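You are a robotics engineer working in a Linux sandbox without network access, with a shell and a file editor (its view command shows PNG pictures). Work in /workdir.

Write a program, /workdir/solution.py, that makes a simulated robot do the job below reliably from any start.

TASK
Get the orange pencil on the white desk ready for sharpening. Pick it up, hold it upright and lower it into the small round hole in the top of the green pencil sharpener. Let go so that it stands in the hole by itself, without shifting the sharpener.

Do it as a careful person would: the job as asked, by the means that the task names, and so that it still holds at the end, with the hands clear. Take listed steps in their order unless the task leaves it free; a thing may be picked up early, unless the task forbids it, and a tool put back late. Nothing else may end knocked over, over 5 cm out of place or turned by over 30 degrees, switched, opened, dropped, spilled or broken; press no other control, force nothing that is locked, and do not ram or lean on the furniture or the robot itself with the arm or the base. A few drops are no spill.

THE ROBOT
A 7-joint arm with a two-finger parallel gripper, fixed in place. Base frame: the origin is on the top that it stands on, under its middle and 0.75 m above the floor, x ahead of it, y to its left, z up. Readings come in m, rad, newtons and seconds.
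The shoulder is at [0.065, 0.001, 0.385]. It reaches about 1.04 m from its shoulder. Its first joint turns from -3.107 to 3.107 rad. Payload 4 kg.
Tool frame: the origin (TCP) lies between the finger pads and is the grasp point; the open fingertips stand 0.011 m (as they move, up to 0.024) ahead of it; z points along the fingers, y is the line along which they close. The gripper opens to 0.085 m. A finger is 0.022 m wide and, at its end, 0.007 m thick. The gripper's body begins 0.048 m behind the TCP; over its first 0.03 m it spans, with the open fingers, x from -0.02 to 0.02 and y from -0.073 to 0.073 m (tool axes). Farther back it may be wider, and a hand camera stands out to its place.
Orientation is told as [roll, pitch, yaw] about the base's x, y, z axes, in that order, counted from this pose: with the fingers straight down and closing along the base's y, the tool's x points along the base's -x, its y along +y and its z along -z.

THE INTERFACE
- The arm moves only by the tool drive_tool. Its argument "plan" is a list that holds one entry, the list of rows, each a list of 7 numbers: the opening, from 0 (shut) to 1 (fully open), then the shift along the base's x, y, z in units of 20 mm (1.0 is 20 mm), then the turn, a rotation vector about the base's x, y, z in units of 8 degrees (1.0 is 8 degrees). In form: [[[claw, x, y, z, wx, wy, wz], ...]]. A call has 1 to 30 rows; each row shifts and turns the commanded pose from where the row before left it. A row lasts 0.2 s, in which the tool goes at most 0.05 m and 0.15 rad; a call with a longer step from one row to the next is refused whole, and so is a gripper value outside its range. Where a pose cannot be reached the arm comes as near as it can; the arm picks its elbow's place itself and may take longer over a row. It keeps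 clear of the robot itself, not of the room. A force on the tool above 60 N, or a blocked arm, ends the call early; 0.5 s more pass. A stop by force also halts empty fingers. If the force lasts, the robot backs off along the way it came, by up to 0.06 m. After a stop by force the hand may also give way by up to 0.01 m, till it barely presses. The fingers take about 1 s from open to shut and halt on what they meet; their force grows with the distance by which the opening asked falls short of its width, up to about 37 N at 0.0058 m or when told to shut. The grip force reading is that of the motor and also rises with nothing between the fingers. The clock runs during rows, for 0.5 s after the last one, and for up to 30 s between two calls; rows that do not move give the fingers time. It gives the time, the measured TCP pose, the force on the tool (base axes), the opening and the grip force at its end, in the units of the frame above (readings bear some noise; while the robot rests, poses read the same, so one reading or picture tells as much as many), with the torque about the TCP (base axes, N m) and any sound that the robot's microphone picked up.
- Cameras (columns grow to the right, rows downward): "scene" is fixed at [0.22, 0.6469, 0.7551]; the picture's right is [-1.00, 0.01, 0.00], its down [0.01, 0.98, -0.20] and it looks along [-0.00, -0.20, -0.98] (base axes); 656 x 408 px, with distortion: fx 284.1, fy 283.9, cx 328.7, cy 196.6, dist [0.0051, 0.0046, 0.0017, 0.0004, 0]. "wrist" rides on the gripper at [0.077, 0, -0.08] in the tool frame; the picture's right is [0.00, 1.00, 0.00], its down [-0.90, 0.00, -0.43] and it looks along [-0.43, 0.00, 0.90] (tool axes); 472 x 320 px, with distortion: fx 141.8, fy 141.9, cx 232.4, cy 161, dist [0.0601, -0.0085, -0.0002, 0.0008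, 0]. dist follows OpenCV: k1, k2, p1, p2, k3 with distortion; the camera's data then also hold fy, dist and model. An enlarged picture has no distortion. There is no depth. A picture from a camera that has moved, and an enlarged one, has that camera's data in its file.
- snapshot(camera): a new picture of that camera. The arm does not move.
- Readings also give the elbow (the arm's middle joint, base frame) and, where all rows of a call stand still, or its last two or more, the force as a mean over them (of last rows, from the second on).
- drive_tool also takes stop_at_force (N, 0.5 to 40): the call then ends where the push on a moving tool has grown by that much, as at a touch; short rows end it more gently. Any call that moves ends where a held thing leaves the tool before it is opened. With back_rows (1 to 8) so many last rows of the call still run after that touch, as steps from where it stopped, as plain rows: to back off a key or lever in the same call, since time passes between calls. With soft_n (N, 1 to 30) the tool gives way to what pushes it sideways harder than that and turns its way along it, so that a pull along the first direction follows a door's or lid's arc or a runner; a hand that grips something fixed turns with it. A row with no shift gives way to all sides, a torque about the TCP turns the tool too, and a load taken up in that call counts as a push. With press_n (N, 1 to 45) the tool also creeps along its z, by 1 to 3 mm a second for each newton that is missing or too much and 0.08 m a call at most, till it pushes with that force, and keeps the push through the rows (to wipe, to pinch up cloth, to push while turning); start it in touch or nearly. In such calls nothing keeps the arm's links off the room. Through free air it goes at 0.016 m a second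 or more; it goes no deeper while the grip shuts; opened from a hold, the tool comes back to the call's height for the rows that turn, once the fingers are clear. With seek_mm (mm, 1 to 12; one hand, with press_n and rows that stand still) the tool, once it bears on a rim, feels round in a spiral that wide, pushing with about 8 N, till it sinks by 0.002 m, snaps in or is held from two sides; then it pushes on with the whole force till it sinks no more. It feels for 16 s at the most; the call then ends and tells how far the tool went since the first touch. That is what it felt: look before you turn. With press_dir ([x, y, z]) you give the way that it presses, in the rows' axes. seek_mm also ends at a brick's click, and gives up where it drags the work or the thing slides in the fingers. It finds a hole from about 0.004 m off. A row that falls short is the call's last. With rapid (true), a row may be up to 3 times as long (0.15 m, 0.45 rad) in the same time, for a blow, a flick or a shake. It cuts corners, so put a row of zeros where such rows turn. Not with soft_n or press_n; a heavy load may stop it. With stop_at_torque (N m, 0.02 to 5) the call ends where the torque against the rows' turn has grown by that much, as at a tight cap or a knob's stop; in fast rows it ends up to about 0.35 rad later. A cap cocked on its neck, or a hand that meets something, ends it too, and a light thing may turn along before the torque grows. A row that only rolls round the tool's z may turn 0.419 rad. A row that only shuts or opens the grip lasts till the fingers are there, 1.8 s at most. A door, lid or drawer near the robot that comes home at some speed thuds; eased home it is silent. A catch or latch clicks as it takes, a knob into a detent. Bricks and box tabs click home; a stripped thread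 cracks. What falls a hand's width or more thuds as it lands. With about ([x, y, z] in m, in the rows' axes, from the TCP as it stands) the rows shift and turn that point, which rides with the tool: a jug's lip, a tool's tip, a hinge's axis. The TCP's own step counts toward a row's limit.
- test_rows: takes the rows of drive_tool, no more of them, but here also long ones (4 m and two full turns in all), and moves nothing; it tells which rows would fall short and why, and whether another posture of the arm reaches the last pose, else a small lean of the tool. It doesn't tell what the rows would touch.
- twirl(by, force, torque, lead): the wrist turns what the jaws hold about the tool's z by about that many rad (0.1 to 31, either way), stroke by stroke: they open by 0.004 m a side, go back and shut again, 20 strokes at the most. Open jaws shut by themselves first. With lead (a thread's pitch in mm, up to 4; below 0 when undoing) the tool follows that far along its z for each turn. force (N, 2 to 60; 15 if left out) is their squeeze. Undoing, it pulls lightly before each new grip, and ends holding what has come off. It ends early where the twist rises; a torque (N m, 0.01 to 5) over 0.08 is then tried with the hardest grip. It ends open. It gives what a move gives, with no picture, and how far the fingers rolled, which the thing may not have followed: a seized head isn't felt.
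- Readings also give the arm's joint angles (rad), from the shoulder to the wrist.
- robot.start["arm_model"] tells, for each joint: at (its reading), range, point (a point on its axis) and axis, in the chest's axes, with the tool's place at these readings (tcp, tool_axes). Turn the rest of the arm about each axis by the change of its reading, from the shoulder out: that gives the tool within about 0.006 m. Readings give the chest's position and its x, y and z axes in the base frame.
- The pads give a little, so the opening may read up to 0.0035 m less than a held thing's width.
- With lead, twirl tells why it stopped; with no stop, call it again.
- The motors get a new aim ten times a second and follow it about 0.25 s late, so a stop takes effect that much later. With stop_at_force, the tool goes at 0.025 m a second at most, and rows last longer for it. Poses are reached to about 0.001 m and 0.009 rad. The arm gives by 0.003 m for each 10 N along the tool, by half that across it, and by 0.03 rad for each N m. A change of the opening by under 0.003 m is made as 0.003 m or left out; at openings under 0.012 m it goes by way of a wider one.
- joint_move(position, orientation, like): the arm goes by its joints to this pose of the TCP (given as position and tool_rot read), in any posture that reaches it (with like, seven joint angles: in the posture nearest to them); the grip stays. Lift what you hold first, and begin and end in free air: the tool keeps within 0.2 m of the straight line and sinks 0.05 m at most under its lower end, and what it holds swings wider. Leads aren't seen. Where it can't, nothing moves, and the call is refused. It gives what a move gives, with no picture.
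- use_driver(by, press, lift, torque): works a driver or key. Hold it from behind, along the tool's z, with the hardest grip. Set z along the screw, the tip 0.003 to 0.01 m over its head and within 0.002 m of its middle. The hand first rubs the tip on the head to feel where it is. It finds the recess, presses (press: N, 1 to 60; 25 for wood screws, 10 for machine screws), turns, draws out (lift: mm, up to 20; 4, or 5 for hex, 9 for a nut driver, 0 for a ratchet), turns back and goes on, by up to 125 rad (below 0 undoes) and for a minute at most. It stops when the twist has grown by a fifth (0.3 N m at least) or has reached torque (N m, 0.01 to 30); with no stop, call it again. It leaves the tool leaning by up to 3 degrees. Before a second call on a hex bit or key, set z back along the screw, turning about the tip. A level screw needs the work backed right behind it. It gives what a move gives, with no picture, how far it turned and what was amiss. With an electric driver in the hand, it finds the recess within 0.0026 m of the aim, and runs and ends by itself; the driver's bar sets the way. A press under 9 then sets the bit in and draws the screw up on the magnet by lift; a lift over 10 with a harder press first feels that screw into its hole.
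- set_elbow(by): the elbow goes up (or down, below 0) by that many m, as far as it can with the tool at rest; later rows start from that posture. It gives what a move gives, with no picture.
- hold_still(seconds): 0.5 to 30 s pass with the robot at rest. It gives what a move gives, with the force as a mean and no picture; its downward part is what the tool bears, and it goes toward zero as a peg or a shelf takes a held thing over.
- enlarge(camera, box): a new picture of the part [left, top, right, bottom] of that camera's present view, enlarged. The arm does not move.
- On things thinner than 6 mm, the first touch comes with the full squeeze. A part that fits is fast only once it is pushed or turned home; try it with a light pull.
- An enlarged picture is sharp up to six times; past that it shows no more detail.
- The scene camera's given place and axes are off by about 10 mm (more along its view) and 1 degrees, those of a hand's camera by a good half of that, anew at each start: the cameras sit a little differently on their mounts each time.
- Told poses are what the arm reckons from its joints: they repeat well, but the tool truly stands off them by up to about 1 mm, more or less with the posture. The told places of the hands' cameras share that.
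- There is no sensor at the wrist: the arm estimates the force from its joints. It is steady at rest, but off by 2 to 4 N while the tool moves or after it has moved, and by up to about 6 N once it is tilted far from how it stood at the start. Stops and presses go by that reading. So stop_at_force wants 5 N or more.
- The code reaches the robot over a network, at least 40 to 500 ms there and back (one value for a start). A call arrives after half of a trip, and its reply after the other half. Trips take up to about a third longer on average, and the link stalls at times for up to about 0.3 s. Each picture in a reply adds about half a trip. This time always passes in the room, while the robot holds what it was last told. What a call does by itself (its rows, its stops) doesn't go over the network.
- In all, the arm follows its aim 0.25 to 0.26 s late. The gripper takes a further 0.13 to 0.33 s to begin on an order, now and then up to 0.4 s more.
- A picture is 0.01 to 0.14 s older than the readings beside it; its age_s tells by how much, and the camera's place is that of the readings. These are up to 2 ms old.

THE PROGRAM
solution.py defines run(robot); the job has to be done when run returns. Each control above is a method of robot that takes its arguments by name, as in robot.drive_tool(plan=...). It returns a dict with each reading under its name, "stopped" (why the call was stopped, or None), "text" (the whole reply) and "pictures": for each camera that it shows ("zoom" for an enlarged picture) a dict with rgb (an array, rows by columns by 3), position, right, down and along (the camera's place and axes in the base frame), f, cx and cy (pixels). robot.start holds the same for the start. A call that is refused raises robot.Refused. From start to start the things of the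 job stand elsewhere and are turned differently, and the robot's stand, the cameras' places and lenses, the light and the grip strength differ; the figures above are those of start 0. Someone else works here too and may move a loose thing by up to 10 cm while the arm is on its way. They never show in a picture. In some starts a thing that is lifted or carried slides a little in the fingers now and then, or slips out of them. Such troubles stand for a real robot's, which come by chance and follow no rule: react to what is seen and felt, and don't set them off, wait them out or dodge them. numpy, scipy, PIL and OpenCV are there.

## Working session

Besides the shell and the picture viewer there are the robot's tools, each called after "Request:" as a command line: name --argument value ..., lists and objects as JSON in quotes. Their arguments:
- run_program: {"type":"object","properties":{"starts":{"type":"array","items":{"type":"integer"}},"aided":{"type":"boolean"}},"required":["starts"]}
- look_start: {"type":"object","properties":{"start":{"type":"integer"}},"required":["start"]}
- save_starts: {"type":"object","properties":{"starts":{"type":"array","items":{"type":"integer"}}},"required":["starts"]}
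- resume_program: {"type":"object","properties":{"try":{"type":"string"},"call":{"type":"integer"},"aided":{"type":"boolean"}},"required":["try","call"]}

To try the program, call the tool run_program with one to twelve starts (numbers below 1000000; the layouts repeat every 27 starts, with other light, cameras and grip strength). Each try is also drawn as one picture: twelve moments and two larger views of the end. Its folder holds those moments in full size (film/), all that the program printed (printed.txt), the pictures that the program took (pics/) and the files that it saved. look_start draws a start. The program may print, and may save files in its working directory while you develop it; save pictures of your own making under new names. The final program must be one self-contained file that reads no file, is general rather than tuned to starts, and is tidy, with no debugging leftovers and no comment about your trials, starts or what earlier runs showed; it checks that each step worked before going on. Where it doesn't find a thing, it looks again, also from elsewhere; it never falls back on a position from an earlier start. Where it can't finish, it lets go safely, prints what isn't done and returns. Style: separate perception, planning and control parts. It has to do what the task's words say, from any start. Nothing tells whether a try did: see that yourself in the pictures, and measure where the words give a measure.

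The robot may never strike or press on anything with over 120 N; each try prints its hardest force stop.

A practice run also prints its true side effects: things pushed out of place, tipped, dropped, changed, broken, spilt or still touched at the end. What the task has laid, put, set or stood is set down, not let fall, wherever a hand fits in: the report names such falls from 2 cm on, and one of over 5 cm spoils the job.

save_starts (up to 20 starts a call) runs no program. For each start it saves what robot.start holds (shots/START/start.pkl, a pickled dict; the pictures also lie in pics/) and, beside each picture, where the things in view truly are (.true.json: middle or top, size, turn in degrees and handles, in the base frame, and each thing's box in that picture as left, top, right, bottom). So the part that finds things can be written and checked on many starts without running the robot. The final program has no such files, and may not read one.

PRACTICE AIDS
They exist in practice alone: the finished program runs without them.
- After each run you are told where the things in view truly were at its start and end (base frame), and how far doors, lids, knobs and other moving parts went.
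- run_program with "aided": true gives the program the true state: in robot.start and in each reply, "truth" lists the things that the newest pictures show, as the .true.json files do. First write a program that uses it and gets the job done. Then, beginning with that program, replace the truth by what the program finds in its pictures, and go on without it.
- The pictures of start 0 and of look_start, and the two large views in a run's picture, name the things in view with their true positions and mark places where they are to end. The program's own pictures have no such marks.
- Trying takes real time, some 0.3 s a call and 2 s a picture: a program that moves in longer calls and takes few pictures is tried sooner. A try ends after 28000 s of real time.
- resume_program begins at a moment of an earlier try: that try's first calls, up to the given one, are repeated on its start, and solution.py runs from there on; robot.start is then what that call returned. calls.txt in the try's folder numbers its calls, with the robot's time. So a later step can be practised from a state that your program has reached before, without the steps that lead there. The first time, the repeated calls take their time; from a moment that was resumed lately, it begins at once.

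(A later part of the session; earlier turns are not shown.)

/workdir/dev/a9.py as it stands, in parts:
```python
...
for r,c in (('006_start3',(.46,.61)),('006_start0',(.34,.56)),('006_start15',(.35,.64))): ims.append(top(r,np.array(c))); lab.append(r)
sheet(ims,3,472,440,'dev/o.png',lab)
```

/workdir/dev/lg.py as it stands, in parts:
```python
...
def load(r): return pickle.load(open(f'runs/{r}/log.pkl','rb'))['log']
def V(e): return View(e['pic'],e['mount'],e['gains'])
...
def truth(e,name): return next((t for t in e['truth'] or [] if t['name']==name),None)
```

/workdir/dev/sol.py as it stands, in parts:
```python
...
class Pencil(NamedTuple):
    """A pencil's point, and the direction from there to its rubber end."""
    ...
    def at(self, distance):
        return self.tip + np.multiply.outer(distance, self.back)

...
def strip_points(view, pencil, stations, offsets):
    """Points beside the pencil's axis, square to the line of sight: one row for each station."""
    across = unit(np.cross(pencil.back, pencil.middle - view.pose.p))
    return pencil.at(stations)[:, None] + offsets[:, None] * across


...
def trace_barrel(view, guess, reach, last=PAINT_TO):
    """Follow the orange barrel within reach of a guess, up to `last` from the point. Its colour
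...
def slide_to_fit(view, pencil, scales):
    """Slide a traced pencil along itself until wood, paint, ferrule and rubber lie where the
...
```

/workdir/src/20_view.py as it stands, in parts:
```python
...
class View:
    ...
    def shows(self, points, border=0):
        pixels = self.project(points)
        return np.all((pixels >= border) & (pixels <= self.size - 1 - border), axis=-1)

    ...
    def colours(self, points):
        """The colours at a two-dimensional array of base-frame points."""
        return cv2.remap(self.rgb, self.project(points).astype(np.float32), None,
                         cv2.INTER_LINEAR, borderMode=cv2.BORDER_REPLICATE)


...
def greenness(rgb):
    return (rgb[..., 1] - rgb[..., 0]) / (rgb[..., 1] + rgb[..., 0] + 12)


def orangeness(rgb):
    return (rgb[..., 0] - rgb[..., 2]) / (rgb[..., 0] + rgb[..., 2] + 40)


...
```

```bash
cd /workdir && cat src/70_control.py
```

```text
# ------------------------------------------------------------------------------------------------
# Control
# ------------------------------------------------------------------------------------------------

class Arm:
    """Moves the tool, and keeps track of where it was told to be and where it is."""

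    def __init__(self, robot):
        self.robot = robot
        self.reading = robot.start
        self.aim = self.pose
        self.opening = MAX_OPENING

    @property
    def pose(self):
        return Pose.of(self.reading)

    @property
    def roll(self):
        return self.reading["joint angles"][6]

    @property
    def holds_pencil(self):
        return self.opening == 0 and 0.002 < self.reading["grip_width"] < 0.011

    def _row(self, start, goal):
        return [float(value) for value in (self.opening / MAX_OPENING, *(goal.p - start.p) / 0.02,
                                           *np.degrees(turn_between(start.R, goal.R)) / 8)]

    @property
    def lag(self):
        """How far the tool, or a point 0.1 m from it, is from its aim."""
        pose = self.pose
        return max(np.linalg.norm(pose.p - self.aim.p), 0.1 * np.linalg.norm(turn_between(pose.R, self.aim.R)))

    def _drive(self, poses, **options):
        rows = [self._row(a, b) for a, b in zip([self.aim] + poses, poses)]
        self.reading = self.robot.drive_tool(plan=[rows], **options)
        self.aim = poses[-1]
        if self.reading["stopped"] or self.lag > 0.03:
            self.aim = self.pose
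            raise Trouble(self.reading["stopped"] or "the arm fell short of its aim")

    def follow(self, poses, **options):
        """Drive through these poses, one for each row; raises Trouble where the tool stops short."""
        poses = list(poses) + [poses[-1]]
        for first in range(0, len(poses), 30):
            self._drive(poses[first:first + 30], **options)
        if self.lag > 0.004:
            self._drive([self.aim] * 2)
        if self.lag > 0.004:
            self.aim = self.pose

    def straight(self, goal, step=0.02, **options):
        """A short straight move in rows of at most `step`."""
        shift, spin = goal.p - self.aim.p, turn_between(self.aim.R, goal.R)
        rows = int(np.ceil(max(np.linalg.norm(shift) / step, np.linalg.norm(spin) / 0.08, 1)))
        self.follow([Pose(self.aim.p + t * shift, turn(t * spin) @ self.aim.R)
                     for t in np.arange(1, rows + 1) / rows], **options)

    def trim(self, goal, **options):
        """Move by what the measured pose lacks, which takes out the arm's standing error."""
        self.straight(Pose(self.aim.p + goal.p - self.pose.p, goal.R @ self.pose.R.T @ self.aim.R), **options)

    def grip(self, opening):
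        self.opening = opening
        self._drive([self.aim])

    def raise_elbow(self):
        """Bring back an elbow that has drifted to one side."""
        if abs(self.reading["joint angles"][2]) > 0.4:
            self.reading = self.robot.set_elbow(by=0.2)
            self.aim = self.pose


class Camera:
    """Takes pictures, with what has been learnt about the camera's mount and colour cast."""

    def __init__(self, robot, name):
        self.robot, self.name = robot, name
        self.mount = np.zeros(6)
        self.whole = robot.start["pictures"][name]
        self.gains = white_gains(self.whole)

    def view(self, picture):
        return View(picture, self.mount, self.gains)

    @property
    def position(self):
        return self.view(self.whole).pose.p

    def snapshot(self):
        self.whole = self.robot.snapshot(camera=self.name)["pictures"][self.name]
        return self.view(self.whole)

    def zoom(self, points, margin):
        """An enlarged view round these points, for a camera that has not moved since its last
        snapshot; None if they are out of view."""
        whole = self.view(self.whole)
        points = np.reshape(points, (-1, 3))
        pixels = whole.project(points)[whole.shows(points, 2)]
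        if len(pixels) == 0:
            return None
        half = np.maximum(np.ptp(pixels, axis=0) / 2 + margin / whole.pixel_size(points.mean(axis=0)),
                          whole.size / 12)
        middle = (pixels.min(axis=0) + pixels.max(axis=0)) / 2
        box = np.clip([middle - half, middle + half], 0, whole.size).round().astype(int)
        return self.view(self.robot.enlarge(camera=self.name, box=box.ravel().tolist())["pictures"]["zoom"])

    def sight_ring(self, near):
        """(picture, pixel) of the hole's mouth, or None."""
        view = self.zoom(near, 0.045)
        pixel = None if view is None else measure_ring(view, near, 0.04)
        return None if pixel is None else (view.picture, pixel)

    def place(self, sighting):
        """Where a sighting puts the hole's mouth."""
        return self.view(sighting[0]).on_plane(sighting[1], SHARPENER_HEIGHT)

    def find_ring(self, near=None):
        """A sighting in a new picture: near that place if it is there, or else anywhere."""
        whole = self.snapshot()
        sighting = None if near is None else self.sight_ring(near)
        for guess in [] if sighting else spot_rings(whole)[:2]:
            sighting = sighting or self.sight_ring(guess)
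        return sighting

    def search_ring(self):
        sighting = self.find_ring()
        return None if sighting is None else self.place(sighting)

    def trace_point(self, guess, last):
        """A trace of the pencil from its point to `last`, or None."""
        view = self.zoom(guess.at(np.linspace(-0.025, last, 6)), 0.01)
        return None if view is None else trace_front(view, guess, 0.008, last)

    def trace_pencil(self, guess, reach=0.02):
        view = self.zoom(guess.at(np.linspace(-0.01, PENCIL_LENGTH + 0.01, 9)), reach + 0.01)
        return None if view is None else trace_whole(view, guess, reach)

    def search_pencil(self, around):
        """A trace of the lying pencil, if it shows anywhere in the camera's view."""
        for guess in spot_pencils(self.snapshot(), around):
            trace = self.trace_pencil(guess)
            if trace:
                return trace
        return None


class Job:
    """The steps of the job. Each raises Trouble where it did not work; `run` then backs off and
    goes on from the state that it finds."""
    ATTEMPTS = 10
    LOOK_HEIGHT = 0.10

    def __init__(self, robot):
        self.robot = robot
        self.arm = Arm(robot)
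        self.model = ArmModel(robot.start)
        self.scene, self.wrist = Camera(robot, "scene"), Camera(robot, "wrist")
        self.mouth = None           # the middle of the hole, level with the sharpener's top
        self.calibrated = False
        self.around = None
        self.scene_ring = None      # the scene camera's last sighting of the mouth
        self.scene_marks = []       # other points that it saw and whose places are known
        self.failed = []            # places where a grasp did not work
        self.grasp = None
        self.held = None            # the pencil in the tool frame
        self.insertions = 0         # tried with the present hold
        self.may_stand = False      # the pencil left the fingers at the hole

    # -- moving --

    def travel(self, goal):
        arm = self.arm
        arm.raise_elbow()
        if self.around is None:
            poses, _ = self.model.path(arm.aim, arm.roll, goal)
        else:
            around = self.around.with_standing_pencil() if self.may_stand else self.around
            poses = plan_route(self.model, around, hand_balls(arm.opening, self.held), arm.aim, arm.roll, goal)
        arm.follow(poses)

    def search(self, look):
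        """What `look` first finds from high viewpoints across the arm's front, or None."""
        outward = self.model.outward(self.arm.aim.p if self.mouth is None else self.mouth)
        for degrees in (0, -25, 25, -50, 50, -75):
            heading = turn(np.radians(degrees) * UP) @ outward
            point = level(self.model.shoulder) + 0.44 * heading + 0.40 * UP
            self.travel(self.model.pose(point, 0.3 * heading - UP, np.pi / 2))
            if (found := look()) is not None:
                return found
        return None

    # -- finding the sharpener --

    def find_sharpener(self):
        self.mouth = self.scene.search_ring()
        if self.mouth is None:
            self.mouth = self.search(self.wrist.search_ring)
        if self.mouth is None:
            raise Trouble("the sharpener's hole was not found")

    def calibrate(self):
        """Look at the hole from several poses, which gives its place and the hand camera's mount."""
        outward = self.model.outward(self.mouth)
        sightings = []
        for distance, inward, roll in ((0.32, 0.0, 1.6), (0.17, 0.0, 2.4), (0.18, 0.45, 1.3),
                                       (0.17, 0.0, -0.7), (0.26, 0.15, 0.3)):
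            self.travel(viewing_pose(self.model, self.mouth, distance, -UP - inward * outward, roll))
            sightings.append(self.wrist.find_ring(self.mouth))
            if sightings[-1] is None:
                raise Trouble("the hand camera does not see the hole")
            self.mouth = self.wrist.place(sightings[-1])
        mount, mouth, miss = calibrate_hand_camera(sightings, self.mouth)
        if miss > 0.0015:
            raise Trouble("the views of the hole disagree")
        self.wrist.mount, self.mouth, self.calibrated = mount, mouth, True

    def sharpener_moved(self, mouth):
        self.mouth, self.scene_ring = mouth, None
        if self.around is not None:
            self.around = self.around.with_sharpener_at(mouth)
        raise Trouble("the sharpener has been moved")

    def check_by_scene(self):
        """Check with the scene camera that the sharpener is still in place; tells whether it showed."""
        sighting = self.scene.find_ring(self.mouth)
        if sighting is None:
            return False
        shift = self.scene.place(sighting) - self.scene.place(self.scene_ring or sighting)
        if np.linalg.norm(shift) > 0.005:
            self.sharpener_moved(self.mouth + shift)
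        self.scene_ring = sighting
        return True

    def check_by_wrist(self):
        """The same with the hand camera. Gives the place on its line of sight nearest to the
        supposed mouth, or None."""
        sighting = self.wrist.find_ring(self.mouth)
        if sighting is None:
            return None
        view = self.wrist.view(sighting[0])
        ray = view.rays(sighting[1])
        nearest = view.pose.p + ray * (ray @ (self.mouth - view.pose.p))
        if np.linalg.norm(nearest - self.mouth) > 0.005:
            self.sharpener_moved(self.wrist.place(sighting))
        return nearest

    # -- finding the pencil --

    def survey(self):
        """Map the things on the desk from above the sharpener, and find the pencil."""
        outward = self.model.outward(self.mouth)
        point = level(self.model.shoulder) + 0.44 * outward + 0.37 * UP
        middle = self.model.pose(point, 0.5 * outward - UP, np.pi / 2)
        beyond = level(self.mouth) + 0.25 * outward + np.outer([-0.17, 0.17], np.cross(UP, outward))
        wide, close = [], []
        for x, y in ((0.06, 0), (0, 0.06), (-0.06, 0), (0, -0.06), (0, 0)):
            self.travel(middle.shifted(middle.R @ np.array([x, y, 0.0])))
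            wide.insert(0, self.wrist.snapshot())
            close.insert(0, self.wrist.zoom([beyond - 0.13 * outward, beyond + 0.13 * outward], 0.02))
        self.check_by_wrist()
        self.check_by_scene()
        pencil = self.find_pencil()
        points = [raised_points(stereo_points(wide, 0.14), 0.012, pencil),
                  raised_points(stereo_points(close, 0.25), 0.004, pencil)]
        self.around = Surroundings(np.vstack(points), self.mouth)
        return pencil

    def find_pencil(self):
        """The lying pencil. Where both cameras see it, its ends also mark the scene camera."""
        by_wrist, by_scene = self.wrist.search_pencil(self.mouth), self.scene.search_pencil(self.mouth)
        if by_wrist and by_scene and not self.scene_marks:
            pencil, ends = lay_like(by_wrist), np.array([0.0, PENCIL_LENGTH])
            if pencil.gap_to(lay_like(by_scene)) < 0.06:
                pixels = by_scene.view.project(by_scene.pencil.at(ends))
                self.scene_marks = [(by_scene.view.picture, pixel, point, 0.002)
                                    for pixel, point in zip(pixels, pencil.at(ends))]
        trace = by_wrist or by_scene or self.search(lambda: self.wrist.search_pencil(self.mouth))
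        if trace is None:
            raise Trouble("the pencil was not found")
        self.may_stand = False
        return lay_like(trace)

    # -- picking up --

    def lies_between_fingers(self, pencil, grasp):
        """Whether the pencil is still where the grasp expects it."""
        view = self.wrist.snapshot()
        if fit_to_insert(grasp.held(), grasp.station):
            trace = self.wrist.trace_point(pencil, grasp.station - 0.012)
            return trace is not None and np.linalg.norm(lay_like(trace, pencil).tip - pencil.tip) < 0.006
        trace = trace_barrel(view, pencil, 0.008)
        return trace is not None and np.linalg.norm(trace.pencil.at(grasp.station) - pencil.at(grasp.station)) < 0.004

    def approach(self, pencil):
        """Come down to just over the pencil, looking again on the way. Gives it and the grasp."""
        arm = self.arm
        for _ in range(5):
            grasp = plan_grasp(self.model, self.around, pencil, self.failed)
            self.travel(grasp.pose(pencil, grasp.opening).shifted(self.LOOK_HEIGHT * UP))
            arm.grip(max(grasp.opening, 0.04))
            self.wrist.snapshot()
            trace = (self.wrist.trace_pencil(pencil) or self.wrist.search_pencil(self.mouth)
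                     or self.scene.search_pencil(self.mouth))
            if trace is None:
                raise Trouble("the pencil is no longer under the hand")
            expected, pencil = pencil, lay_like(trace, pencil)
            if pencil.gap_to(expected) > 0.008:
                continue
            self.check_by_scene()
            arm.grip(grasp.opening)
            arm.raise_elbow()
            low = grasp.pose(pencil, grasp.opening)
            self.failed.append(low.p)
            arm.straight(low.shifted(0.06 * UP))
            arm.straight(low.shifted(0.015 * UP), step=0.005, stop_at_force=8)
            self.failed.pop()
            if self.lies_between_fingers(pencil, grasp):
                return pencil, grasp
            arm.straight(low.shifted(self.LOOK_HEIGHT * UP))
        raise Trouble("the pencil does not stay in place")

    def pick(self, pencil):
        arm = self.arm
        pencil, grasp = self.approach(pencil)
        opening, low = grasp.opening, grasp.pose(pencil, grasp.opening)
        self.failed.append(low.p)
        arm.trim(low.shifted(0.004 * UP), step=0.003, stop_at_force=7)
        arm.trim(low, step=0.002)
        if arm.pose.p[2] > low.p[2] + 0.003:
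            raise Trouble("the hand came to rest on something")
        while opening > 0.03:       # the fingertips sink as they close, so the hand rises in step
            opening = next(w for w in np.arange(opening, 0.02, -0.001)
                           if w < 0.029 or fingertip_reach(w) > fingertip_reach(opening) + 0.0015)
            arm.trim(grasp.pose(pencil, opening))
            arm.grip(opening)
        arm.grip(0)
        if not arm.holds_pencil:
            raise Trouble("the fingers closed on nothing")
        self.failed.pop()
        drawn = Pencil(pencil.tip + grasp.offset * arm.pose.R[:, 1], pencil.back)
        self.grasp, self.held, self.insertions = grasp, drawn.in_tool(arm.pose), 0
        self.wrist.snapshot()
        if trace := self.wrist.trace_point(drawn, grasp.station - 0.012):
            self.held = lay_like(trace, drawn).in_tool(arm.pose)
        arm.straight(arm.aim.shifted(0.03 * UP), step=0.008)
        self.check_hold()

    def check_hold(self):
        if not self.arm.holds_pencil:
            raise Trouble("the pencil slipped out of the fingers")

    def lay_down(self):
        """Lay the held pencil on a clear part of the desk."""
        pose = plan_lay_down(self.model, self.around, self.grasp, self.held)
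        self.travel(pose.shifted(0.05 * UP))
        with suppress(Trouble):     # a touch ends the way down
            self.arm.straight(pose.shifted(0.002 * UP), step=0.003, stop_at_force=8)
        self.held = None
        self.back_off()

    # -- inserting --

    @property
    def station(self):
        """How far from its point the pencil is held."""
        return (self.grasp.held().at(self.grasp.station) - self.held.tip) @ self.held.back

    def confirm_mouth(self):
        """Check the hole's place, and bring it and the scene camera into line with the hand
        camera's view."""
        nearest = self.check_by_wrist()
        if not self.check_by_scene() and nearest is None:
            raise Trouble("the hole is not under the pencil")
        if nearest is not None:
            self.mouth = nearest
        if self.scene_ring is not None:
            self.scene.mount = calibrate_scene_camera(self.scene_marks + [(*self.scene_ring, self.mouth, 0.0002)])

    def measure_hold(self):
        """Measure how the pencil now sits in the fingers, with both cameras where they see it."""
        self.check_hold()
        pose = self.arm.pose
        guess = self.held.in_base(pose)
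        self.wrist.snapshot()
        trace = self.wrist.trace_point(guess, self.station - 0.012)
        if trace is None:           # it may have slid as far as its rubber
            self.held = Pencil(self.held.at(self.station - PENCIL_LENGTH), self.held.back)
            raise Trouble("the pencil's point does not show")
        traces = [trace]
        if self.scene.mount.any() and (view := self.scene.zoom(guess.at(np.linspace(0, PAINT_TO, 4)), 0.02)):
            traces += filter(None, [trace_barrel(view, guess, 0.015)])
        self.held = fit_pencil(traces, guess, (self.station, 0.002, 0.03)).in_tool(pose)
        if not fit_to_insert(self.held, self.station):
            raise Trouble("the pencil has slid in the fingers")

    def line_up(self, side):
        """Bring the pencil upright, with its point just over the middle of the hole."""
        arm = self.arm
        self.travel(upright_pose(self.held, side, self.mouth + 0.03 * UP))
        self.confirm_mouth()
        for _ in range(6):
            self.measure_hold()
            goal = upright_pose(self.held, side, self.mouth + 0.012 * UP)
            miss = self.held.in_base(arm.pose).tip - self.held.in_base(goal).tip
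            if (np.linalg.norm(level(miss)) < 0.001 and abs(miss[2]) < 0.003
                    and np.linalg.norm(turn_between(arm.pose.R, goal.R)) < 0.02):
                return
            arm.trim(goal, step=0.006, stop_at_force=8)
        raise Trouble("the pencil's point does not settle over the hole")

    def insert(self):
        self.insertions += 1
        if self.insertions > 1:
            self.measure_hold()
        side = plan_side(self.model, self.around, self.held, self.mouth, self.scene.position)
        self.line_up(side)
        for depth in (0.004, 0.018, HOLE_DEPTH - 0.003):
            self.arm.trim(upright_pose(self.held, side, self.mouth - depth * UP), step=0.002, stop_at_force=6)
            self.check_hold()
        self.held, self.may_stand = None, True
        self.back_off()

    def stands_in_hole(self):
        """Look from above and to one side whether the pencil stands in the hole."""
        side = unit(level(self.arm.aim.p - self.mouth))
        roll = self.model.joints(self.arm.aim)[2]
        self.travel(viewing_pose(self.model, self.mouth + 0.05 * UP, 0.28, -side - 0.9 * UP, roll))
        for camera in (self.wrist, self.scene):
            camera.snapshot()
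            view = camera.zoom([self.mouth, self.mouth + 0.11 * UP], 0.035)
            if view is not None and trace_standing(view, self.mouth):
                return True
        return False

    # -- the whole job --

    def back_off(self):
        """Get the hand clear, opening it unless it carries the pencil."""
        arm = self.arm
        at_hole = self.grasp is not None and np.linalg.norm(level(arm.aim.p - self.mouth)) < 0.06
        if self.held is not None and not arm.holds_pencil:
            self.held, self.may_stand = None, at_hole
        if self.held is None and arm.opening < 0.02:
            arm.grip(0.02)
            if at_hole and self.may_stand:
                arm.grip(0.06)
                arm.straight(arm.aim.shifted(0.05 * unit(level(-arm.aim.R[:, 2])) + 0.01 * UP), step=0.01)
        height = SHARPENER_HEIGHT + PENCIL_LENGTH + 0.02 if at_hole else self.LOOK_HEIGHT + 0.03
        arm.straight(arm.aim.shifted(max(height - arm.aim.p[2], 0) * UP), step=0.015)

    def attempt(self):
        """Go on from the present state; tells whether the job is done."""
        if not self.calibrated:
            self.find_sharpener()
            self.calibrate()
        if self.held is None:
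            if self.may_stand and self.stands_in_hole():
                return True
            self.pick(self.survey())
        if self.insertions >= 2 or not fit_to_insert(self.held, self.station):
            self.lay_down()
            return False
        self.insert()
        return self.stands_in_hole()

    def run(self):
        faults = (Trouble, self.robot.Refused)
        for _ in range(self.ATTEMPTS):
            try:
                if self.attempt():
                    print("The pencil stands in the sharpener.")
                    return
            except faults as fault:
                print(f"A step failed: {fault}.")
                with suppress(*faults):
                    self.back_off()
        if self.held is not None:
            with suppress(*faults):
                self.lay_down()
        print("Not done: the pencil is not standing in the sharpener.")


def run(robot):
    Job(robot).run()
```

```bash
cd /workdir && cat build.sh dev/hooks.py dev/lg.py dev/w1.py dev/common.py dev/sheet.py dev/plot.py
```

```text
#!/bin/bash
cd /workdir; cat src/*.py > dev/sol.py
if [ "$1" = dev ]; then cat dev/sol.py dev/hooks.py > solution.py; elif [ "$1" = final ]; then cp dev/sol.py solution.py; fi


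# ---------------- development logging (not part of the final program) ----------------
import pickle as _pk, functools as _ft
np.set_printoptions(precision=1, suppress=True, linewidth=170)
_LOG = []; _S = {'truth': {}, 'job': None, 'ctx': []}
def _true_pencil():
    return _S['truth'].get('pencil')
class _Spy:
    def __init__(s, r): s._r = r; s.start = r.start; s.Refused = r.Refused; s.n = 0
    def __getattr__(s, name):
        def call(**k):
            r = getattr(s._r, name)(**k); s.n += 1
            for t in r.get('truth') or []: _S['truth'][t['name']] = t
            j = _S['job']
            if r.get('pictures'):
                for p in r['pictures'].values(): pass
                _LOG.append(dict(n=s.n, ctx='/'.join(_S['ctx']), cam=k.get('camera'), kind=name, pic=p, pose=tuple(j.arm.pose), mount=(j.wrist if k.get('camera') == 'wrist' else j.scene).mount.copy(),
                                 gains=(j.wrist if k.get('camera') == 'wrist' else j.scene).gains, mouth=j.mouth, held=None if j.held is None else tuple(j.held), truth=r.get('truth')))
            if name in ('drive_tool', 'set_elbow'):
                print('  #%d %s rows %d t %.1f p %s F %s w %.4f/%.0f q %s model %s %s %s' % (s.n, _S['ctx'][-1:], len(k['plan'][0]) if 'plan' in k else -1, r['time'], 1000 * np.array(r['position']), r['force'], r['grip_width'], r['finger_force'],
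                      [round(x, 2) for x in r['joint angles']], [round(float(x), 2) for x in j.model.joints(Pose.of(r))], r['stopped'] or '', [l for l in r['text'].split('\n') if 'sound' in l or 'short' in l or 'heard' in l] or ''))
            return r
        return call
def _wrap(cls, name, say=None):
    f = getattr(cls, name) if isinstance(cls, type) else cls[name]
    @_ft.wraps(f)
    def g(*a, **k):
        _S['ctx'].append(name)
        try: r = f(*a, **k)
        except Trouble as e:
            if not getattr(e, 'said', 0): print('* TROUBLE in', _S['ctx'], e); e.said = 1; _S.setdefault('troubles', []).append(str(e)[:45])
            raise
        finally: _S['ctx'].pop()
        if say: print('*', name, say(r, *a))
        return r
    setattr(cls, name, g) if isinstance(cls, type) else cls.__setitem__(name, g)
def _pen(p): return 'tip %s mid %s back %s' % (1000 * p.tip, 1000 * p.middle, 1000 * p.back)
def _tp():
    t = _true_pencil(); return '' if not t else 'TRUE %s yaw %s tilt %s z %s' % (t['centre'], t['yaw'], t['tilt'], t['foot_top_z'])
def _held(r, j, *a): return 'held %s | base %s | tip-mouth %s %s' % (_pen(j.held), _pen(j.held.in_base(j.arm.pose)), 1000 * (j.held.in_base(j.arm.pose).tip - j.mouth), _tp())
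_says = dict(calibrate=lambda r, j: 'mount %s mouth %s' % (1000 * j.wrist.mount, 1000 * j.mouth), find_pencil=lambda r, j: _pen(r) + _tp(), approach=lambda r, j, p: _pen(r[0]) + _tp(),
             pick=_held, measure_hold=_held, confirm_mouth=lambda r, j: 'mouth %s scene %s %s TRUE %s' % (1000 * j.mouth, j.scene_ring is not None, 1000 * j.scene.mount, _S['truth'].get('sharpener hole', {}).get('top')),
             check_by_scene=lambda r, j: r, check_by_wrist=lambda r, j: None if r is None else 1000 * (r - j.mouth), lies_between_fingers=lambda r, *a: r, lay_down=lambda *a: '', stands_in_hole=lambda r, j: str(r) + _tp())
_wrap(Camera, 'trace_point'); _wrap(Camera, 'trace_pencil'); _wrap(Camera, 'search_pencil'); _wrap(Camera, 'find_ring')
for _n, _f in list(vars(Job).items()):
    if callable(_f) and not _n.startswith('_') and _n not in ('travel', 'lookouts', 'run', 'check_hold', 'attempt', 'search'): _wrap(Job, _n, _says.get(_n))
_wrap(globals(), 'plan_grasp', lambda g, m, ar, p, f: 'st %.3f lean %.0f w %.3f off %.3f gap %.4f' % (g.station, np.degrees(g.lean), g.opening, g.offset, ar.clearance(g.pose(p, g.opening), hand_balls(g.opening))))
_wrap(globals(), 'plan_side', lambda s, m, ar, h, mo, sc: 'az-45 %.0f scene az-45 %.0f' % (np.degrees(np.arctan2(s[1], s[0])) - 45, np.degrees(np.arctan2(*(sc - mo)[1::-1])) - 45))
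_wrap(globals(), 'calibrate_hand_camera', lambda r, *a: 'miss %.2f' % (1000 * r[2]))
_wrap(globals(), 'fit_pencil', lambda r, tr, *a: 'traces %s' % [round(1000 * float(np.linalg.norm(t.seen[1] - t.seen[0]))) for t in tr])
_rp = raised_points
def raised_points(*a):
    r = _rp(*a); _S.setdefault('points', []).append(r); return r
_init = Job.__init__
def _i(s, robot): _S['job'] = s; _init(s, robot)
Job.__init__ = _i
_run = run
def run(robot):
    try: _run(_Spy(robot))
    finally:
        _pk.dump(dict(log=_LOG, points=_S.get('points'), start={k: v for k, v in robot.start.items() if k != 'pictures'}), open('log.pkl', 'wb'))
        for _ in range(20): print('.' * 128)
        print('SUMMARY', _S.get('troubles'))
import pickle,sys
sys.path.insert(0,'dev')
from sol import *
from sheet import sheet
np.set_printoptions(precision=2,suppress=True,linewidth=170)
def load(r): return pickle.load(open(f'runs/{r}/log.pkl','rb'))['log']
def V(e): return View(e['pic'],e['mount'],e['gains'])
def sel(L,ctx,cam='wrist',kind='enlarge'): return [e for e in L if e['ctx'].endswith(ctx) and e['cam']==cam and e['kind']==kind]
def truth(e,name): return next((t for t in e['truth'] or [] if t['name']==name),None)
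from lg import *
import glob
# whole-pencil traces on logged enlargements
R=[]
for f in sorted(glob.glob('runs/00[56]_start*/log.pkl')):
    r=f.split('/')[1]
    for e in load(r):
        if e['kind']=='enlarge' and e['ctx'].split('/')[-1] in('find_pencil','approach') and truth(e,'pencil') and e['held'] is None:
            t=truth(e,'pencil'); a=np.radians(t['yaw']); b=-np.array([np.cos(a),np.sin(a),0]); c=np.array(t['centre']); c[2]=.0037; T=Pencil(c-.086*b,b); v=V(e)
            if not v.shows(T.at(np.array([0,.172]))).all(): continue
            tb=trace_barrel(v,T,.03)
            if tb is None: print(r,e['n'],e['cam'],'nobarrel'); continue
            P=tb.pencil; f1=slide_to_fit(v,P,np.arange(.86,1.2,.01)); f2=slide_to_fit(v,Pencil(P.at(.172),-P.back),np.arange(.86,1.2,.01))
            R.append((e['cam']=='wrist',f1[0],f2[0]-f1[0],f1[2],1000*(f1[1].tip-T.tip)@b))
            if f1[0]>.05 or f2[0]-f1[0]<.02: print(r,e['n'],e['cam'],e['ctx'][-8:],np.round(R[-1],3).tolist())
R=np.array(R,float); np.set_printoptions(precision=3)
for k in (0,1): print((R[:,0]==k).sum()); print(np.percentile(R[R[:,0]==k][:,1:],[0,10,50,90,100],axis=0))
import numpy as np, pickle, cv2
from scipy.spatial.transform import Rotation as Rot
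R0=np.diag([-1.,1,-1])
def Rof(r): return Rot.from_euler('xyz',r['tool_rot']).as_matrix()@R0
class A:
    def __init__(s,robot):
        s.r=robot; s.last=robot.start; s.grip=1.0; s.log=[]
    @property
    def p(s): return np.array(s.last['position'])
    @property
    def R(s): return Rof(s.last)
    def rows(s,p,R,step=0.04,ang=0.13):
        d=np.array(p)-s.p; w=Rot.from_matrix(R@s.R.T).as_rotvec()
        n=int(max(1,np.ceil(np.linalg.norm(d)/step),np.ceil(np.linalg.norm(w)/ang)))
        return [[float(s.grip),*map(float,d/n/0.02),*map(float,np.degrees(w)/n/8)]]*n
    def go(s,p,R=None,step=0.04,**k):
        R=s.R if R is None else R
        s.last=s.r.drive_tool(plan=[s.rows(p,R,step)],**k)
        print('go',np.round(p,4),'err',np.round(s.p-p,4),np.round(Rot.from_matrix(R@s.R.T).as_rotvec(),4),s.last['stopped'],s.last['force'],s.last['joint angles'],list(s.last['pictures']),s.last['time'])
        return s.last
    def setgrip(s,g,n=1):
        s.grip=g; s.last=s.r.drive_tool(plan=[[[g,0,0,0,0,0,0]]*n]); print('grip',s.last['grip_width'],s.last['finger_force'],s.last['force'])
    def keep(s,name,r=None):
        s.log.append((name,r or s.last,{k:v for k,v in s.last.items() if k!='pictures'})); pickle.dump(s.log,open('log.pkl','wb'))
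    def zoom(s,cam,pic,P,half,name):
        c=proj(pic,P); h,w=pic['rgb'].shape[:2]
        b=[int(max(0,c[0]-half)),int(max(0,c[1]-half)),int(min(w,c[0]+half)),int(min(h,c[1]+half))]
        try:
            r=s.r.enlarge(camera=cam,box=b)
        except s.r.Refused as e:
            print('refused',b,e); return
        z=r['pictures']['zoom']; print(name,b,{k:(v if k!='rgb' else v.shape) for k,v in z.items()})
        s.keep(name,r); return z
def proj(pic,P):
    M=np.array([pic['right'],pic['down'],pic['along']]); q=M@(np.array(P)-pic['position'])
    K=np.array([[pic['f'],0,pic['cx']],[0,pic.get('fy',pic['f']),pic['cy']],[0,0,1]])
    return cv2.projectPoints(q[None],np.zeros(3),np.zeros(3),K,np.array(pic.get('dist',np.zeros(5)),float))[0].ravel()
def truth(r,n):
    for t in r.get('truth',[]):
        if t['name']==n: return t
def yawR(a): return Rot.from_euler('z',a,degrees=True).as_matrix()@R0
import pickle,sys,numpy as np,cv2
from PIL import Image
def sheet(ims,cols,w,h,out,labels=None):
    rows=(len(ims)+cols-1)//cols
    S=np.zeros((rows*h,cols*w,3),np.uint8)
    for i,im in enumerate(ims):
        s=min(w/im.shape[1],h/im.shape[0])
        r=cv2.resize(im,None,fx=s,fy=s,interpolation=cv2.INTER_CUBIC if s>1 else cv2.INTER_AREA)[:h,:w].copy()
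        if labels: cv2.putText(r,str(labels[i]),(4,20),0,0.7,(255,0,255),2)
        S[(i//cols)*h:(i//cols)*h+r.shape[0],(i%cols)*w:(i%cols)*w+r.shape[1]]=r
    Image.fromarray(S).save(out)
if __name__=='__main__':
    for k,rg in enumerate([range(0,9),range(9,18),range(18,27)]):
        ds=[pickle.load(open(f'shots/{i}/start.pkl','rb')) for i in rg]
        sheet([d['pictures']['scene']['rgb'] for d in ds],3,656,420,f'dev/scene{k}.png',list(rg))
        sheet([d['pictures']['wrist']['rgb'] for d in ds],3,500,340,f'dev/wrist{k}.png',list(rg))
        for i,d in zip(rg,ds):
            s=d['pictures']['scene'];w=d['pictures']['wrist']
            print(i,d['position'],d['tool_rot'],s['position'],s['f'],s['rgb'].shape,s['dist'],w['f'],w['rgb'].shape,np.round(w['position']-d['position'],4),w['along'],w['dist'],w['model'],d['chest position'])
import numpy as np,cv2
def cloud(P,h):
    q=P-[h[0],h[1],0]; U=(q[:,0]+q[:,1])/2**.5; V=(q[:,1]-q[:,0])/2**.5; Z=P[:,2]
    im=np.full((860,500,3),255,np.uint8); s=700
    col=cv2.applyColorMap(np.clip(np.sqrt(np.maximum(Z,0)/.4)*255,0,255).astype(np.uint8)[:,None],cv2.COLORMAP_JET)[:,0,::-1]
    x=int((.372+.1)*s); cv2.line(im,(x,0),(x,860),(200,200,200)); cv2.line(im,(0,830),(500,830),(200,200,200))
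    for u,v,z,c in zip(U,V,Z,col):
        if abs(v)<.35:
            cv2.circle(im,(int((u+.1)*s),int((.35-v)*s)),1,c.tolist(),-1)
            if z<.47: cv2.circle(im,(int((u+.1)*s),int(830-z*s)),1,c.tolist(),-1)
    im[:,0]=0; im[495]=0
    return im
```

```bash
cd /workdir && ./build.sh && cat > dev/w2.py <<'E'
from lg import *
import glob
# straightened strips of the whole pencil
ims=[];lab=[]
for f in sorted(glob.glob('runs/00[56]_start*/log.pkl')):
    r=f.split('/')[1]; done=set()
    for e in load(r):
        if e['kind']=='enlarge' and e['ctx'].split('/')[-1] in('find_pencil','approach') and truth(e,'pencil') and e['held'] is None:
            t=truth(e,'pencil'); a=np.radians(t['yaw']); b=-np.array([np.cos(a),np.sin(a),0]); c=np.array(t['centre']); c[2]=.0037; T=Pencil(c-.086*b,b); v=V(e)
            key=(e['cam'],e['ctx'].split('/')[-1])
            if key in done or not v.shows(T.at(np.array([0,.172]))).all(): continue
            tb=trace_barrel(v,T,.03)
            if tb is None: continue
            done.add(key)
            P=tb.pencil; f1=slide_to_fit(v,P,np.arange(.86,1.2,.01)); P=f1[1]
            pts=strip_points(v,P,np.arange(-.015,.195,.00042),np.arange(-.008,.008,.00042))
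            im=np.clip(v.colours(pts),0,255).astype(np.uint8).transpose(1,0,2).copy()
            cv2.putText(im,f"{r[9:]} {e['cam'][0]}{key[1][0]} {f1[2]:.2f}",(150,10),0,.35,(255,0,255),1)
            ims.append(im)
print(len(ims))
while len(ims)%3: ims.append(ims[0]*0)
cv2.imwrite('dev/o.png',np.vstack([np.hstack(ims[i:i+3]) for i in range(0,len(ims),3)])[...,::-1])
E
cd /workdir && python dev/w2.py
```

```text
45
```

View /workdir/dev/o.png

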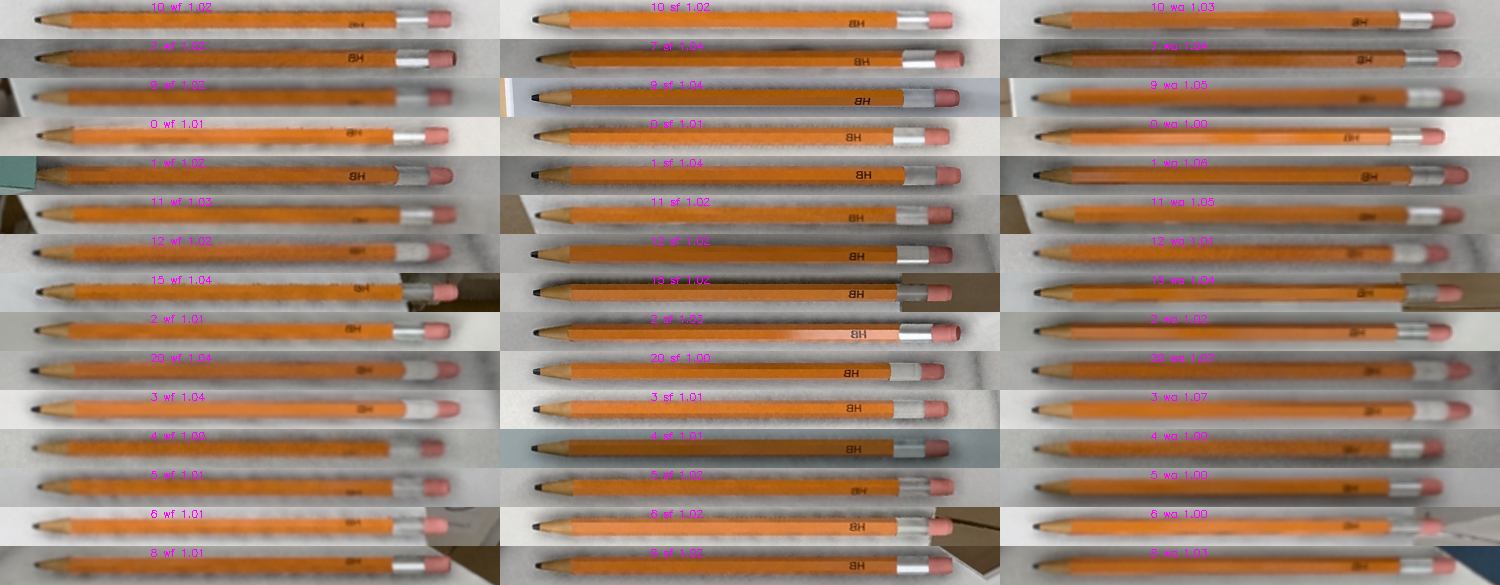

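```bash
cd /workdir && python - <<'E'
import json,glob
for i in range(27):
    f=glob.glob(f'shots/{i}/pics/*scene*.true.json')
    d=json.load(open(f[0]))
    d=d if isinstance(d,list) else d.get('things',d)
    for t in d:
        if t['name'] in('pencil',): print(i,t)
E
grep -h "calibrate" runs/006_start{3,1,4,9,0}/printed.txt 2>/dev/null | head -20
```

```text
0 {'name': 'pencil', 'centre': [0.359, 0.621, 0.004], 'size': [0.172, 0.008, 0.008], 'yaw': -18.0, 'tilt': 0, 'foot_top_z': [0.0, 0.008], 'box': [245, 237, 309, 261]}
1 {'name': 'pencil', 'centre': [0.402, 0.496, 0.004], 'size': [0.172, 0.008, 0.008], 'yaw': -140.0, 'tilt': 0, 'foot_top_z': [0.0, 0.008], 'box': [159, 311, 266, 381]}
2 {'name': 'pencil', 'centre': [0.412, 0.435, 0.004], 'size': [0.172, 0.008, 0.008], 'yaw': -44.0, 'tilt': 0, 'foot_top_z': [0.0, 0.008], 'box': [240, 299, 277, 374]}
3 {'name': 'pencil', 'centre': [0.44, 0.609, 0.004], 'size': [0.172, 0.008, 0.008], 'yaw': -130.0, 'tilt': 0, 'foot_top_z': [0.0, 0.008], 'box': [200, 290, 268, 344]}
4 {'name': 'pencil', 'centre': [0.399, 0.63, 0.004], 'size': [0.172, 0.008, 0.008], 'yaw': 138.0, 'tilt': 0, 'foot_top_z': [0.0, 0.008], 'box': [292, 250, 351, 295]}
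5 {'name': 'pencil', 'centre': [0.381, 0.658, 0.004], 'size': [0.172, 0.008, 0.008], 'yaw': 115.0, 'tilt': 0, 'foot_top_z': [0.0, 0.008], 'box': [192, 286, 209, 363]}
6 {'name': 'pencil', 'centre': [0.374, 0.687, 0.004], 'size': [0.172, 0.008, 0.008], 'yaw': -55.0, 'tilt': 0, 'foot_top_z': [0.0, 0.008], 'box': [380, 266, 403, 349]}
7 {'name': 'pencil', 'centre': [0.367, 0.421, 0.004], 'size': [0.172, 0.008, 0.008], 'yaw': -19.0, 'tilt': 0, 'foot_top_z': [0.0, 0.008], 'box': [369, 202, 377, 264]}
8 {'name': 'pencil', 'centre': [0.29, 0.711, 0.004], 'size': [0.172, 0.008, 0.008], 'yaw': 11.0, 'tilt': 0, 'foot_top_z': [0.0, 0.008], 'box': [258, 309, 300, 402]}
9 {'name': 'pencil', 'centre': [0.324, 0.682, 0.004], 'size': [0.172, 0.008, 0.008], 'yaw': 140.0, 'tilt': 0, 'foot_top_z': [0.0, 0.008], 'box': [162, 310, 238, 354]}
10 {'name': 'pencil', 'centre': [0.319, 0.661, 0.004], 'size': [0.172, 0.008, 0.008], 'yaw': 136.0, 'tilt': 0, 'foot_top_z': [0.0, 0.008], 'box': [215, 251, 243, 349]}
11 {'name': 'pencil', 'centre': [0.307, 0.676, 0.004], 'size': [0.172, 0.008, 0.008], 'yaw': 154.0, 'tilt': 0, 'foot_top_z': [0.0, 0.008], 'box': [411, 281, 426, 385]}
12 {'name': 'pencil', 'centre': [0.404, 0.591, 0.004], 'size': [0.172, 0.008, 0.008], 'yaw': -116.0, 'tilt': 0, 'foot_top_z': [0.0, 0.008], 'box': [330, 219, 399, 228]}
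13 {'name': 'pencil', 'centre': [0.44, 0.495, 0.004], 'size': [0.172, 0.008, 0.008], 'yaw': -66.0, 'tilt': 0, 'foot_top_z': [0.0, 0.008], 'box': [254, 226, 301, 285]}
14 {'name': 'pencil', 'centre': [0.426, 0.409, 0.004], 'size': [0.172, 0.008, 0.008], 'yaw': -84.0, 'tilt': 0, 'foot_top_z': [0.0, 0.008], 'box': [218, 210, 235, 261]}
15 {'name': 'pencil', 'centre': [0.298, 0.699, 0.004], 'size': [0.172, 0.008, 0.008], 'yaw': -45.0, 'tilt': 0, 'foot_top_z': [0.0, 0.008], 'box': [324, 335, 384, 391]}
16 {'name': 'pencil', 'centre': [0.356, 0.661, 0.004], 'size': [0.172, 0.008, 0.008], 'yaw': -48.0, 'tilt': 0, 'foot_top_z': [0.0, 0.008], 'box': [246, 278, 315, 313]}
17 {'name': 'pencil', 'centre': [0.375, 0.441, 0.004], 'size': [0.172, 0.008, 0.008], 'yaw': 177.0, 'tilt': 0, 'foot_top_z': [0.0, 0.008], 'box': [295, 235, 339, 282]}
18 {'name': 'pencil', 'centre': [0.31, 0.665, 0.004], 'size': [0.172, 0.008, 0.008], 'yaw': -112.0, 'tilt': 0, 'foot_top_z': [0.0, 0.008], 'box': [341, 316, 434, 323]}
19 {'name': 'pencil', 'centre': [0.383, 0.442, 0.004], 'size': [0.172, 0.008, 0.008], 'yaw': 154.0, 'tilt': 0, 'foot_top_z': [0.0, 0.008], 'box': [398, 210, 419, 275]}
20 {'name': 'pencil', 'centre': [0.44, 0.619, 0.004], 'size': [0.172, 0.008, 0.008], 'yaw': -128.0, 'tilt': 0, 'foot_top_z': [0.0, 0.008], 'box': [229, 304, 307, 323]}
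21 {'name': 'pencil', 'centre': [0.379, 0.666, 0.004], 'size': [0.172, 0.008, 0.008], 'yaw': 127.0, 'tilt': 0, 'foot_top_z': [0.0, 0.008], 'box': [186, 367, 250, 401]}
22 {'name': 'pencil', 'centre': [0.301, 0.679, 0.004], 'size': [0.172, 0.008, 0.008], 'yaw': 62.0, 'tilt': 0, 'foot_top_z': [0.0, 0.008], 'box': [270, 286, 314, 366]}
23 {'name': 'pencil', 'centre': [0.411, 0.495, 0.004], 'size': [0.172, 0.008, 0.008], 'yaw': -135.0, 'tilt': 0, 'foot_top_z': [0.0, 0.008], 'box': [238, 312, 264, 402]}
24 {'name': 'pencil', 'centre': [0.368, 0.653, 0.004], 'size': [0.172, 0.008, 0.008], 'yaw': -29.0, 'tilt': 0, 'foot_top_z': [0.0, 0.008], 'box': [310, 243, 358, 301]}
25 {'name': 'pencil', 'centre': [0.312, 0.659, 0.004], 'size': [0.172, 0.008, 0.008], 'yaw': -28.0, 'tilt': 0, 'foot_top_z': [0.0, 0.008], 'box': [320, 342, 406, 407]}
26 {'name': 'pencil', 'centre': [0.354, 0.4, 0.004], 'size': [0.172, 0.008, 0.008], 'yaw': -82.0, 'tilt': 0, 'foot_top_z': [0.0, 0.008], 'box': [244, 304, 251, 400]}
  #3 ['calibrate'] rows 6 t 2.6 p [288.3 386.4 362.1] F [0.0, 2.1, -0.2] w 0.0852/0 q [0.9, 0.38, -0.2, 1.53, 0.08, 1.23, 1.54] model [1.53, 1.24, 1.6]  
  #6 ['calibrate'] rows 7 t 5.2 p [321.8 421.  213.7] F [-0.4, 0.4, 0.3] w 0.0852/0 q [0.8, 0.67, -0.33, 1.6, 0.26, 0.91, 2.2] model [1.6, 0.89, 2.41]  
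  #9 ['calibrate'] rows 11 t 8.7 p [321.9 412.3 221.4] F [0.5, 1.0, -1.2] w 0.0852/0 q [1.02, 0.91, -0.02, 1.12, 0.05, 1.53, 1.3] model [1.1, 1.54, 1.3]  
  #12 ['calibrate'] rows 16 t 13.1 p [222.8 380.8 214.2] F [1.3, 0.6, -1.7] w 0.0852/0 q [1.49, 0.52, 0.46, 1.91, -0.32, 0.78, -0.37] model [1.89, 0.75, -0.7]  
  #15 ['calibrate'] rows 9 t 16.2 p [265.6 388.7 306.6] F [-0.7, -0.2, -0.9] w 0.0852/0 q [1.26, 0.51, 0.27, 1.53, -0.12, 1.27, 0.43] model [1.51, 1.27, 0.29]  
* calibrate_hand_camera miss 0.49
* calibrate mount [-0.9 -4.1  2.8 11.1 -8.  -3.5] mouth [264.  407.  125.5]
  #3 ['calibrate'] rows 6 t 2.7 p [327.1 334.6 361.2] F [1.9, -2.2, -3.1] w 0.0851/0 q [0.85, 0.33, -0.05, 1.61, 0.02, 1.2, 1.59] model [1.61, 1.2, 1.6]  
  #6 ['calibrate'] rows 8 t 5.7 p [350.9 383.6 212.7] F [-0.4, -2.0, -1.8] w 0.0851/0 q [0.78, 0.64, -0.22, 1.66, 0.17, 0.87, 2.27] model [1.66, 0.87, 2.4]  
  #9 ['calibrate'] rows 11 t 9.3 p [353.1 366.4 220.6] F [-2.3, 0.2, 1.3] w 0.0851/0 q [0.96, 0.87, 0.09, 1.21, -0.03, 1.49, 1.36] model [1.2, 1.5, 1.3]  
  #12 ['calibrate'] rows 16 t 13.9 p [252.5 351.8 213.8] F [1.7, -1.7, -1.4] w 0.0851/0 q [1.48, 0.52, 0.58, 1.96, -0.4, 0.78, -0.29] model [1.94, 0.73, -0.7]  
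  #15 ['calibrate'] rows 9 t 17.2 p [303.3 354.2 306.5] F [0.6, -0.5, -1.4] w 0.0851/0 q [1.23, 0.5, 0.4, 1.58, -0.18, 1.25, 0.49] model [1.56, 1.24, 0.3]  
* calibrate_hand_camera miss 0.40
* calibrate mount [  0.8  -1.7   1.4  -7.6 -12.1  -2.7] mouth [299.7 370.  125.4]
  #3 ['calibrate'] rows 6 t 2.2 p [307.1 321.9 361.6] F [-0.6, -1.1, -2.5] w 0.0853/0 q [0.95, 0.27, 0.04, 1.68, -0.01, 1.18, 1.63] model [1.69, 1.18, 1.61]  
  #6 ['calibrate'] rows 8 t 4.8 p [319.5 344.5 212.9] F [0.7, 0.3, -2.7] w 0.0853/0 q [0.84, 0.54, -0.12, 1.83, 0.09, 0.78, 2.33] model [1.84, 0.78, 2.4]  
  #9 ['calibrate'] rows 11 t 7.9 p [322.2 333.2 221.6] F [-0.3, 0.6, 0.0] w 0.0853/0 q [1.04, 0.78, 0.21, 1.42, -0.09, 1.38, 1.42] model [1.42, 1.37, 1.3]  
  #12 ['calibrate'] rows 16 t 11.9 p [220.5 314.2 214.3] F [-0.2, 2.1, -1.0] w 0.0853/0 q [1.62, 0.45, 0.69, 2.11, -0.44, 0.72, -0.23] model [2.09, 0.65, -0.71]  
  #15 ['calibrate'] rows 9 t 14.6 p [267.9 318.9 307. ] F [-0.2, 0.4, -0.3] w 0.0853/0 q [1.36, 0.41, 0.53, 1.74, -0.2, 1.2, 0.53] model [1.73, 1.18, 0.3]  
* calibrate_hand_camera miss 0.26
```

```bash
cd /workdir && python dev/w1.py; cat > dev/w3.py <<'E'
from lg import *
import sys
for r,n in [a.split(':') for a in sys.argv[1:]]:
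    e=[e for e in load(r) if e['n']==int(n)][0]
    t=truth(e,'pencil'); a=np.radians(t['yaw']); b=-np.array([np.cos(a),np.sin(a),0]); c=np.array(t['centre']); c[2]=.0037; T=Pencil(c-.086*b,b); v=V(e)
    P=trace_barrel(v,T,.03).pencil; P=slide_to_fit(v,P,np.arange(.86,1.2,.01))[1]
    st=np.r_[np.arange(-.01,.02,.002),np.arange(.14,.195,.002)]
    rgb=v.colours(strip_points(v,P,st,np.array([-.001,0,.001]))).mean(axis=1)
    print(r,n,e['gains']); print((100*orangeness(rgb)).round().astype(int)); print((-100*greenness(rgb)).round().astype(int))
E
```

```text
005_start9 31 scene d_pencil [0.0, 0.006, -0.002, 1.04, 2.0]
005_start9 35 wrist approach [1.0, 0.007, 0.006, 1.05, -1.5]
006_start0 51 wrist approach [1.0, 0.13, 0.04, 1.0, -2.493]
006_start11 79 wrist d_pencil [1.0, 0.009, 0.014, 1.02, -2.499]
006_start11 81 scene d_pencil [0.0, 0.006, 0.018, 1.02, -5.499]
006_start11 116 wrist d_pencil [1.0, 0.005, 0.02, 1.03, -2.999]
006_start11 118 scene d_pencil [0.0, 0.005, 0.019, 1.02, -5.0]
006_start11 171 wrist d_pencil [1.0, 0.008, 0.011, 1.03, -2.999]
006_start11 173 scene d_pencil [0.0, 0.005, 0.012, 1.02, -5.0]
006_start11 226 wrist d_pencil [1.0, 0.006, 0.004, 1.03, -2.999]
006_start11 228 scene d_pencil [0.0, 0.006, 0.003, 1.02, -4.999]
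006_start11 232 wrist approach [1.0, 0.004, 0.018, 1.04, -0.999]
006_start6 194 wrist d_pencil [1.0, 0.023, 0.02, 0.98, 5.0]
006_start8 51 wrist approach [1.0, 0.142, 0.024, 0.86, -4.0]
006_start8 53 wrist approach [1.0, 0.133, 0.025, 0.88, -3.0]
006_start8 55 wrist approach [1.0, 0.141, 0.007, 0.86, -29.999]
47
[[ 0.003 -0.002  1.    -9.   ]
 [ 0.004  0.02   1.01  -8.495]
 [ 0.005  0.05   1.02  -3.996]
 [ 0.011  0.051  1.03   7.2  ]
 [ 0.021  0.074  1.04  10.501]]
136
[[  0.003   0.004   0.86  -29.999]
 [  0.005   0.03    1.     -3.5  ]
 [  0.006   0.049   1.02   -1.5  ]
 [  0.01    0.053   1.05    0.   ]
 [  0.142   0.075   1.07    5.   ]]
```

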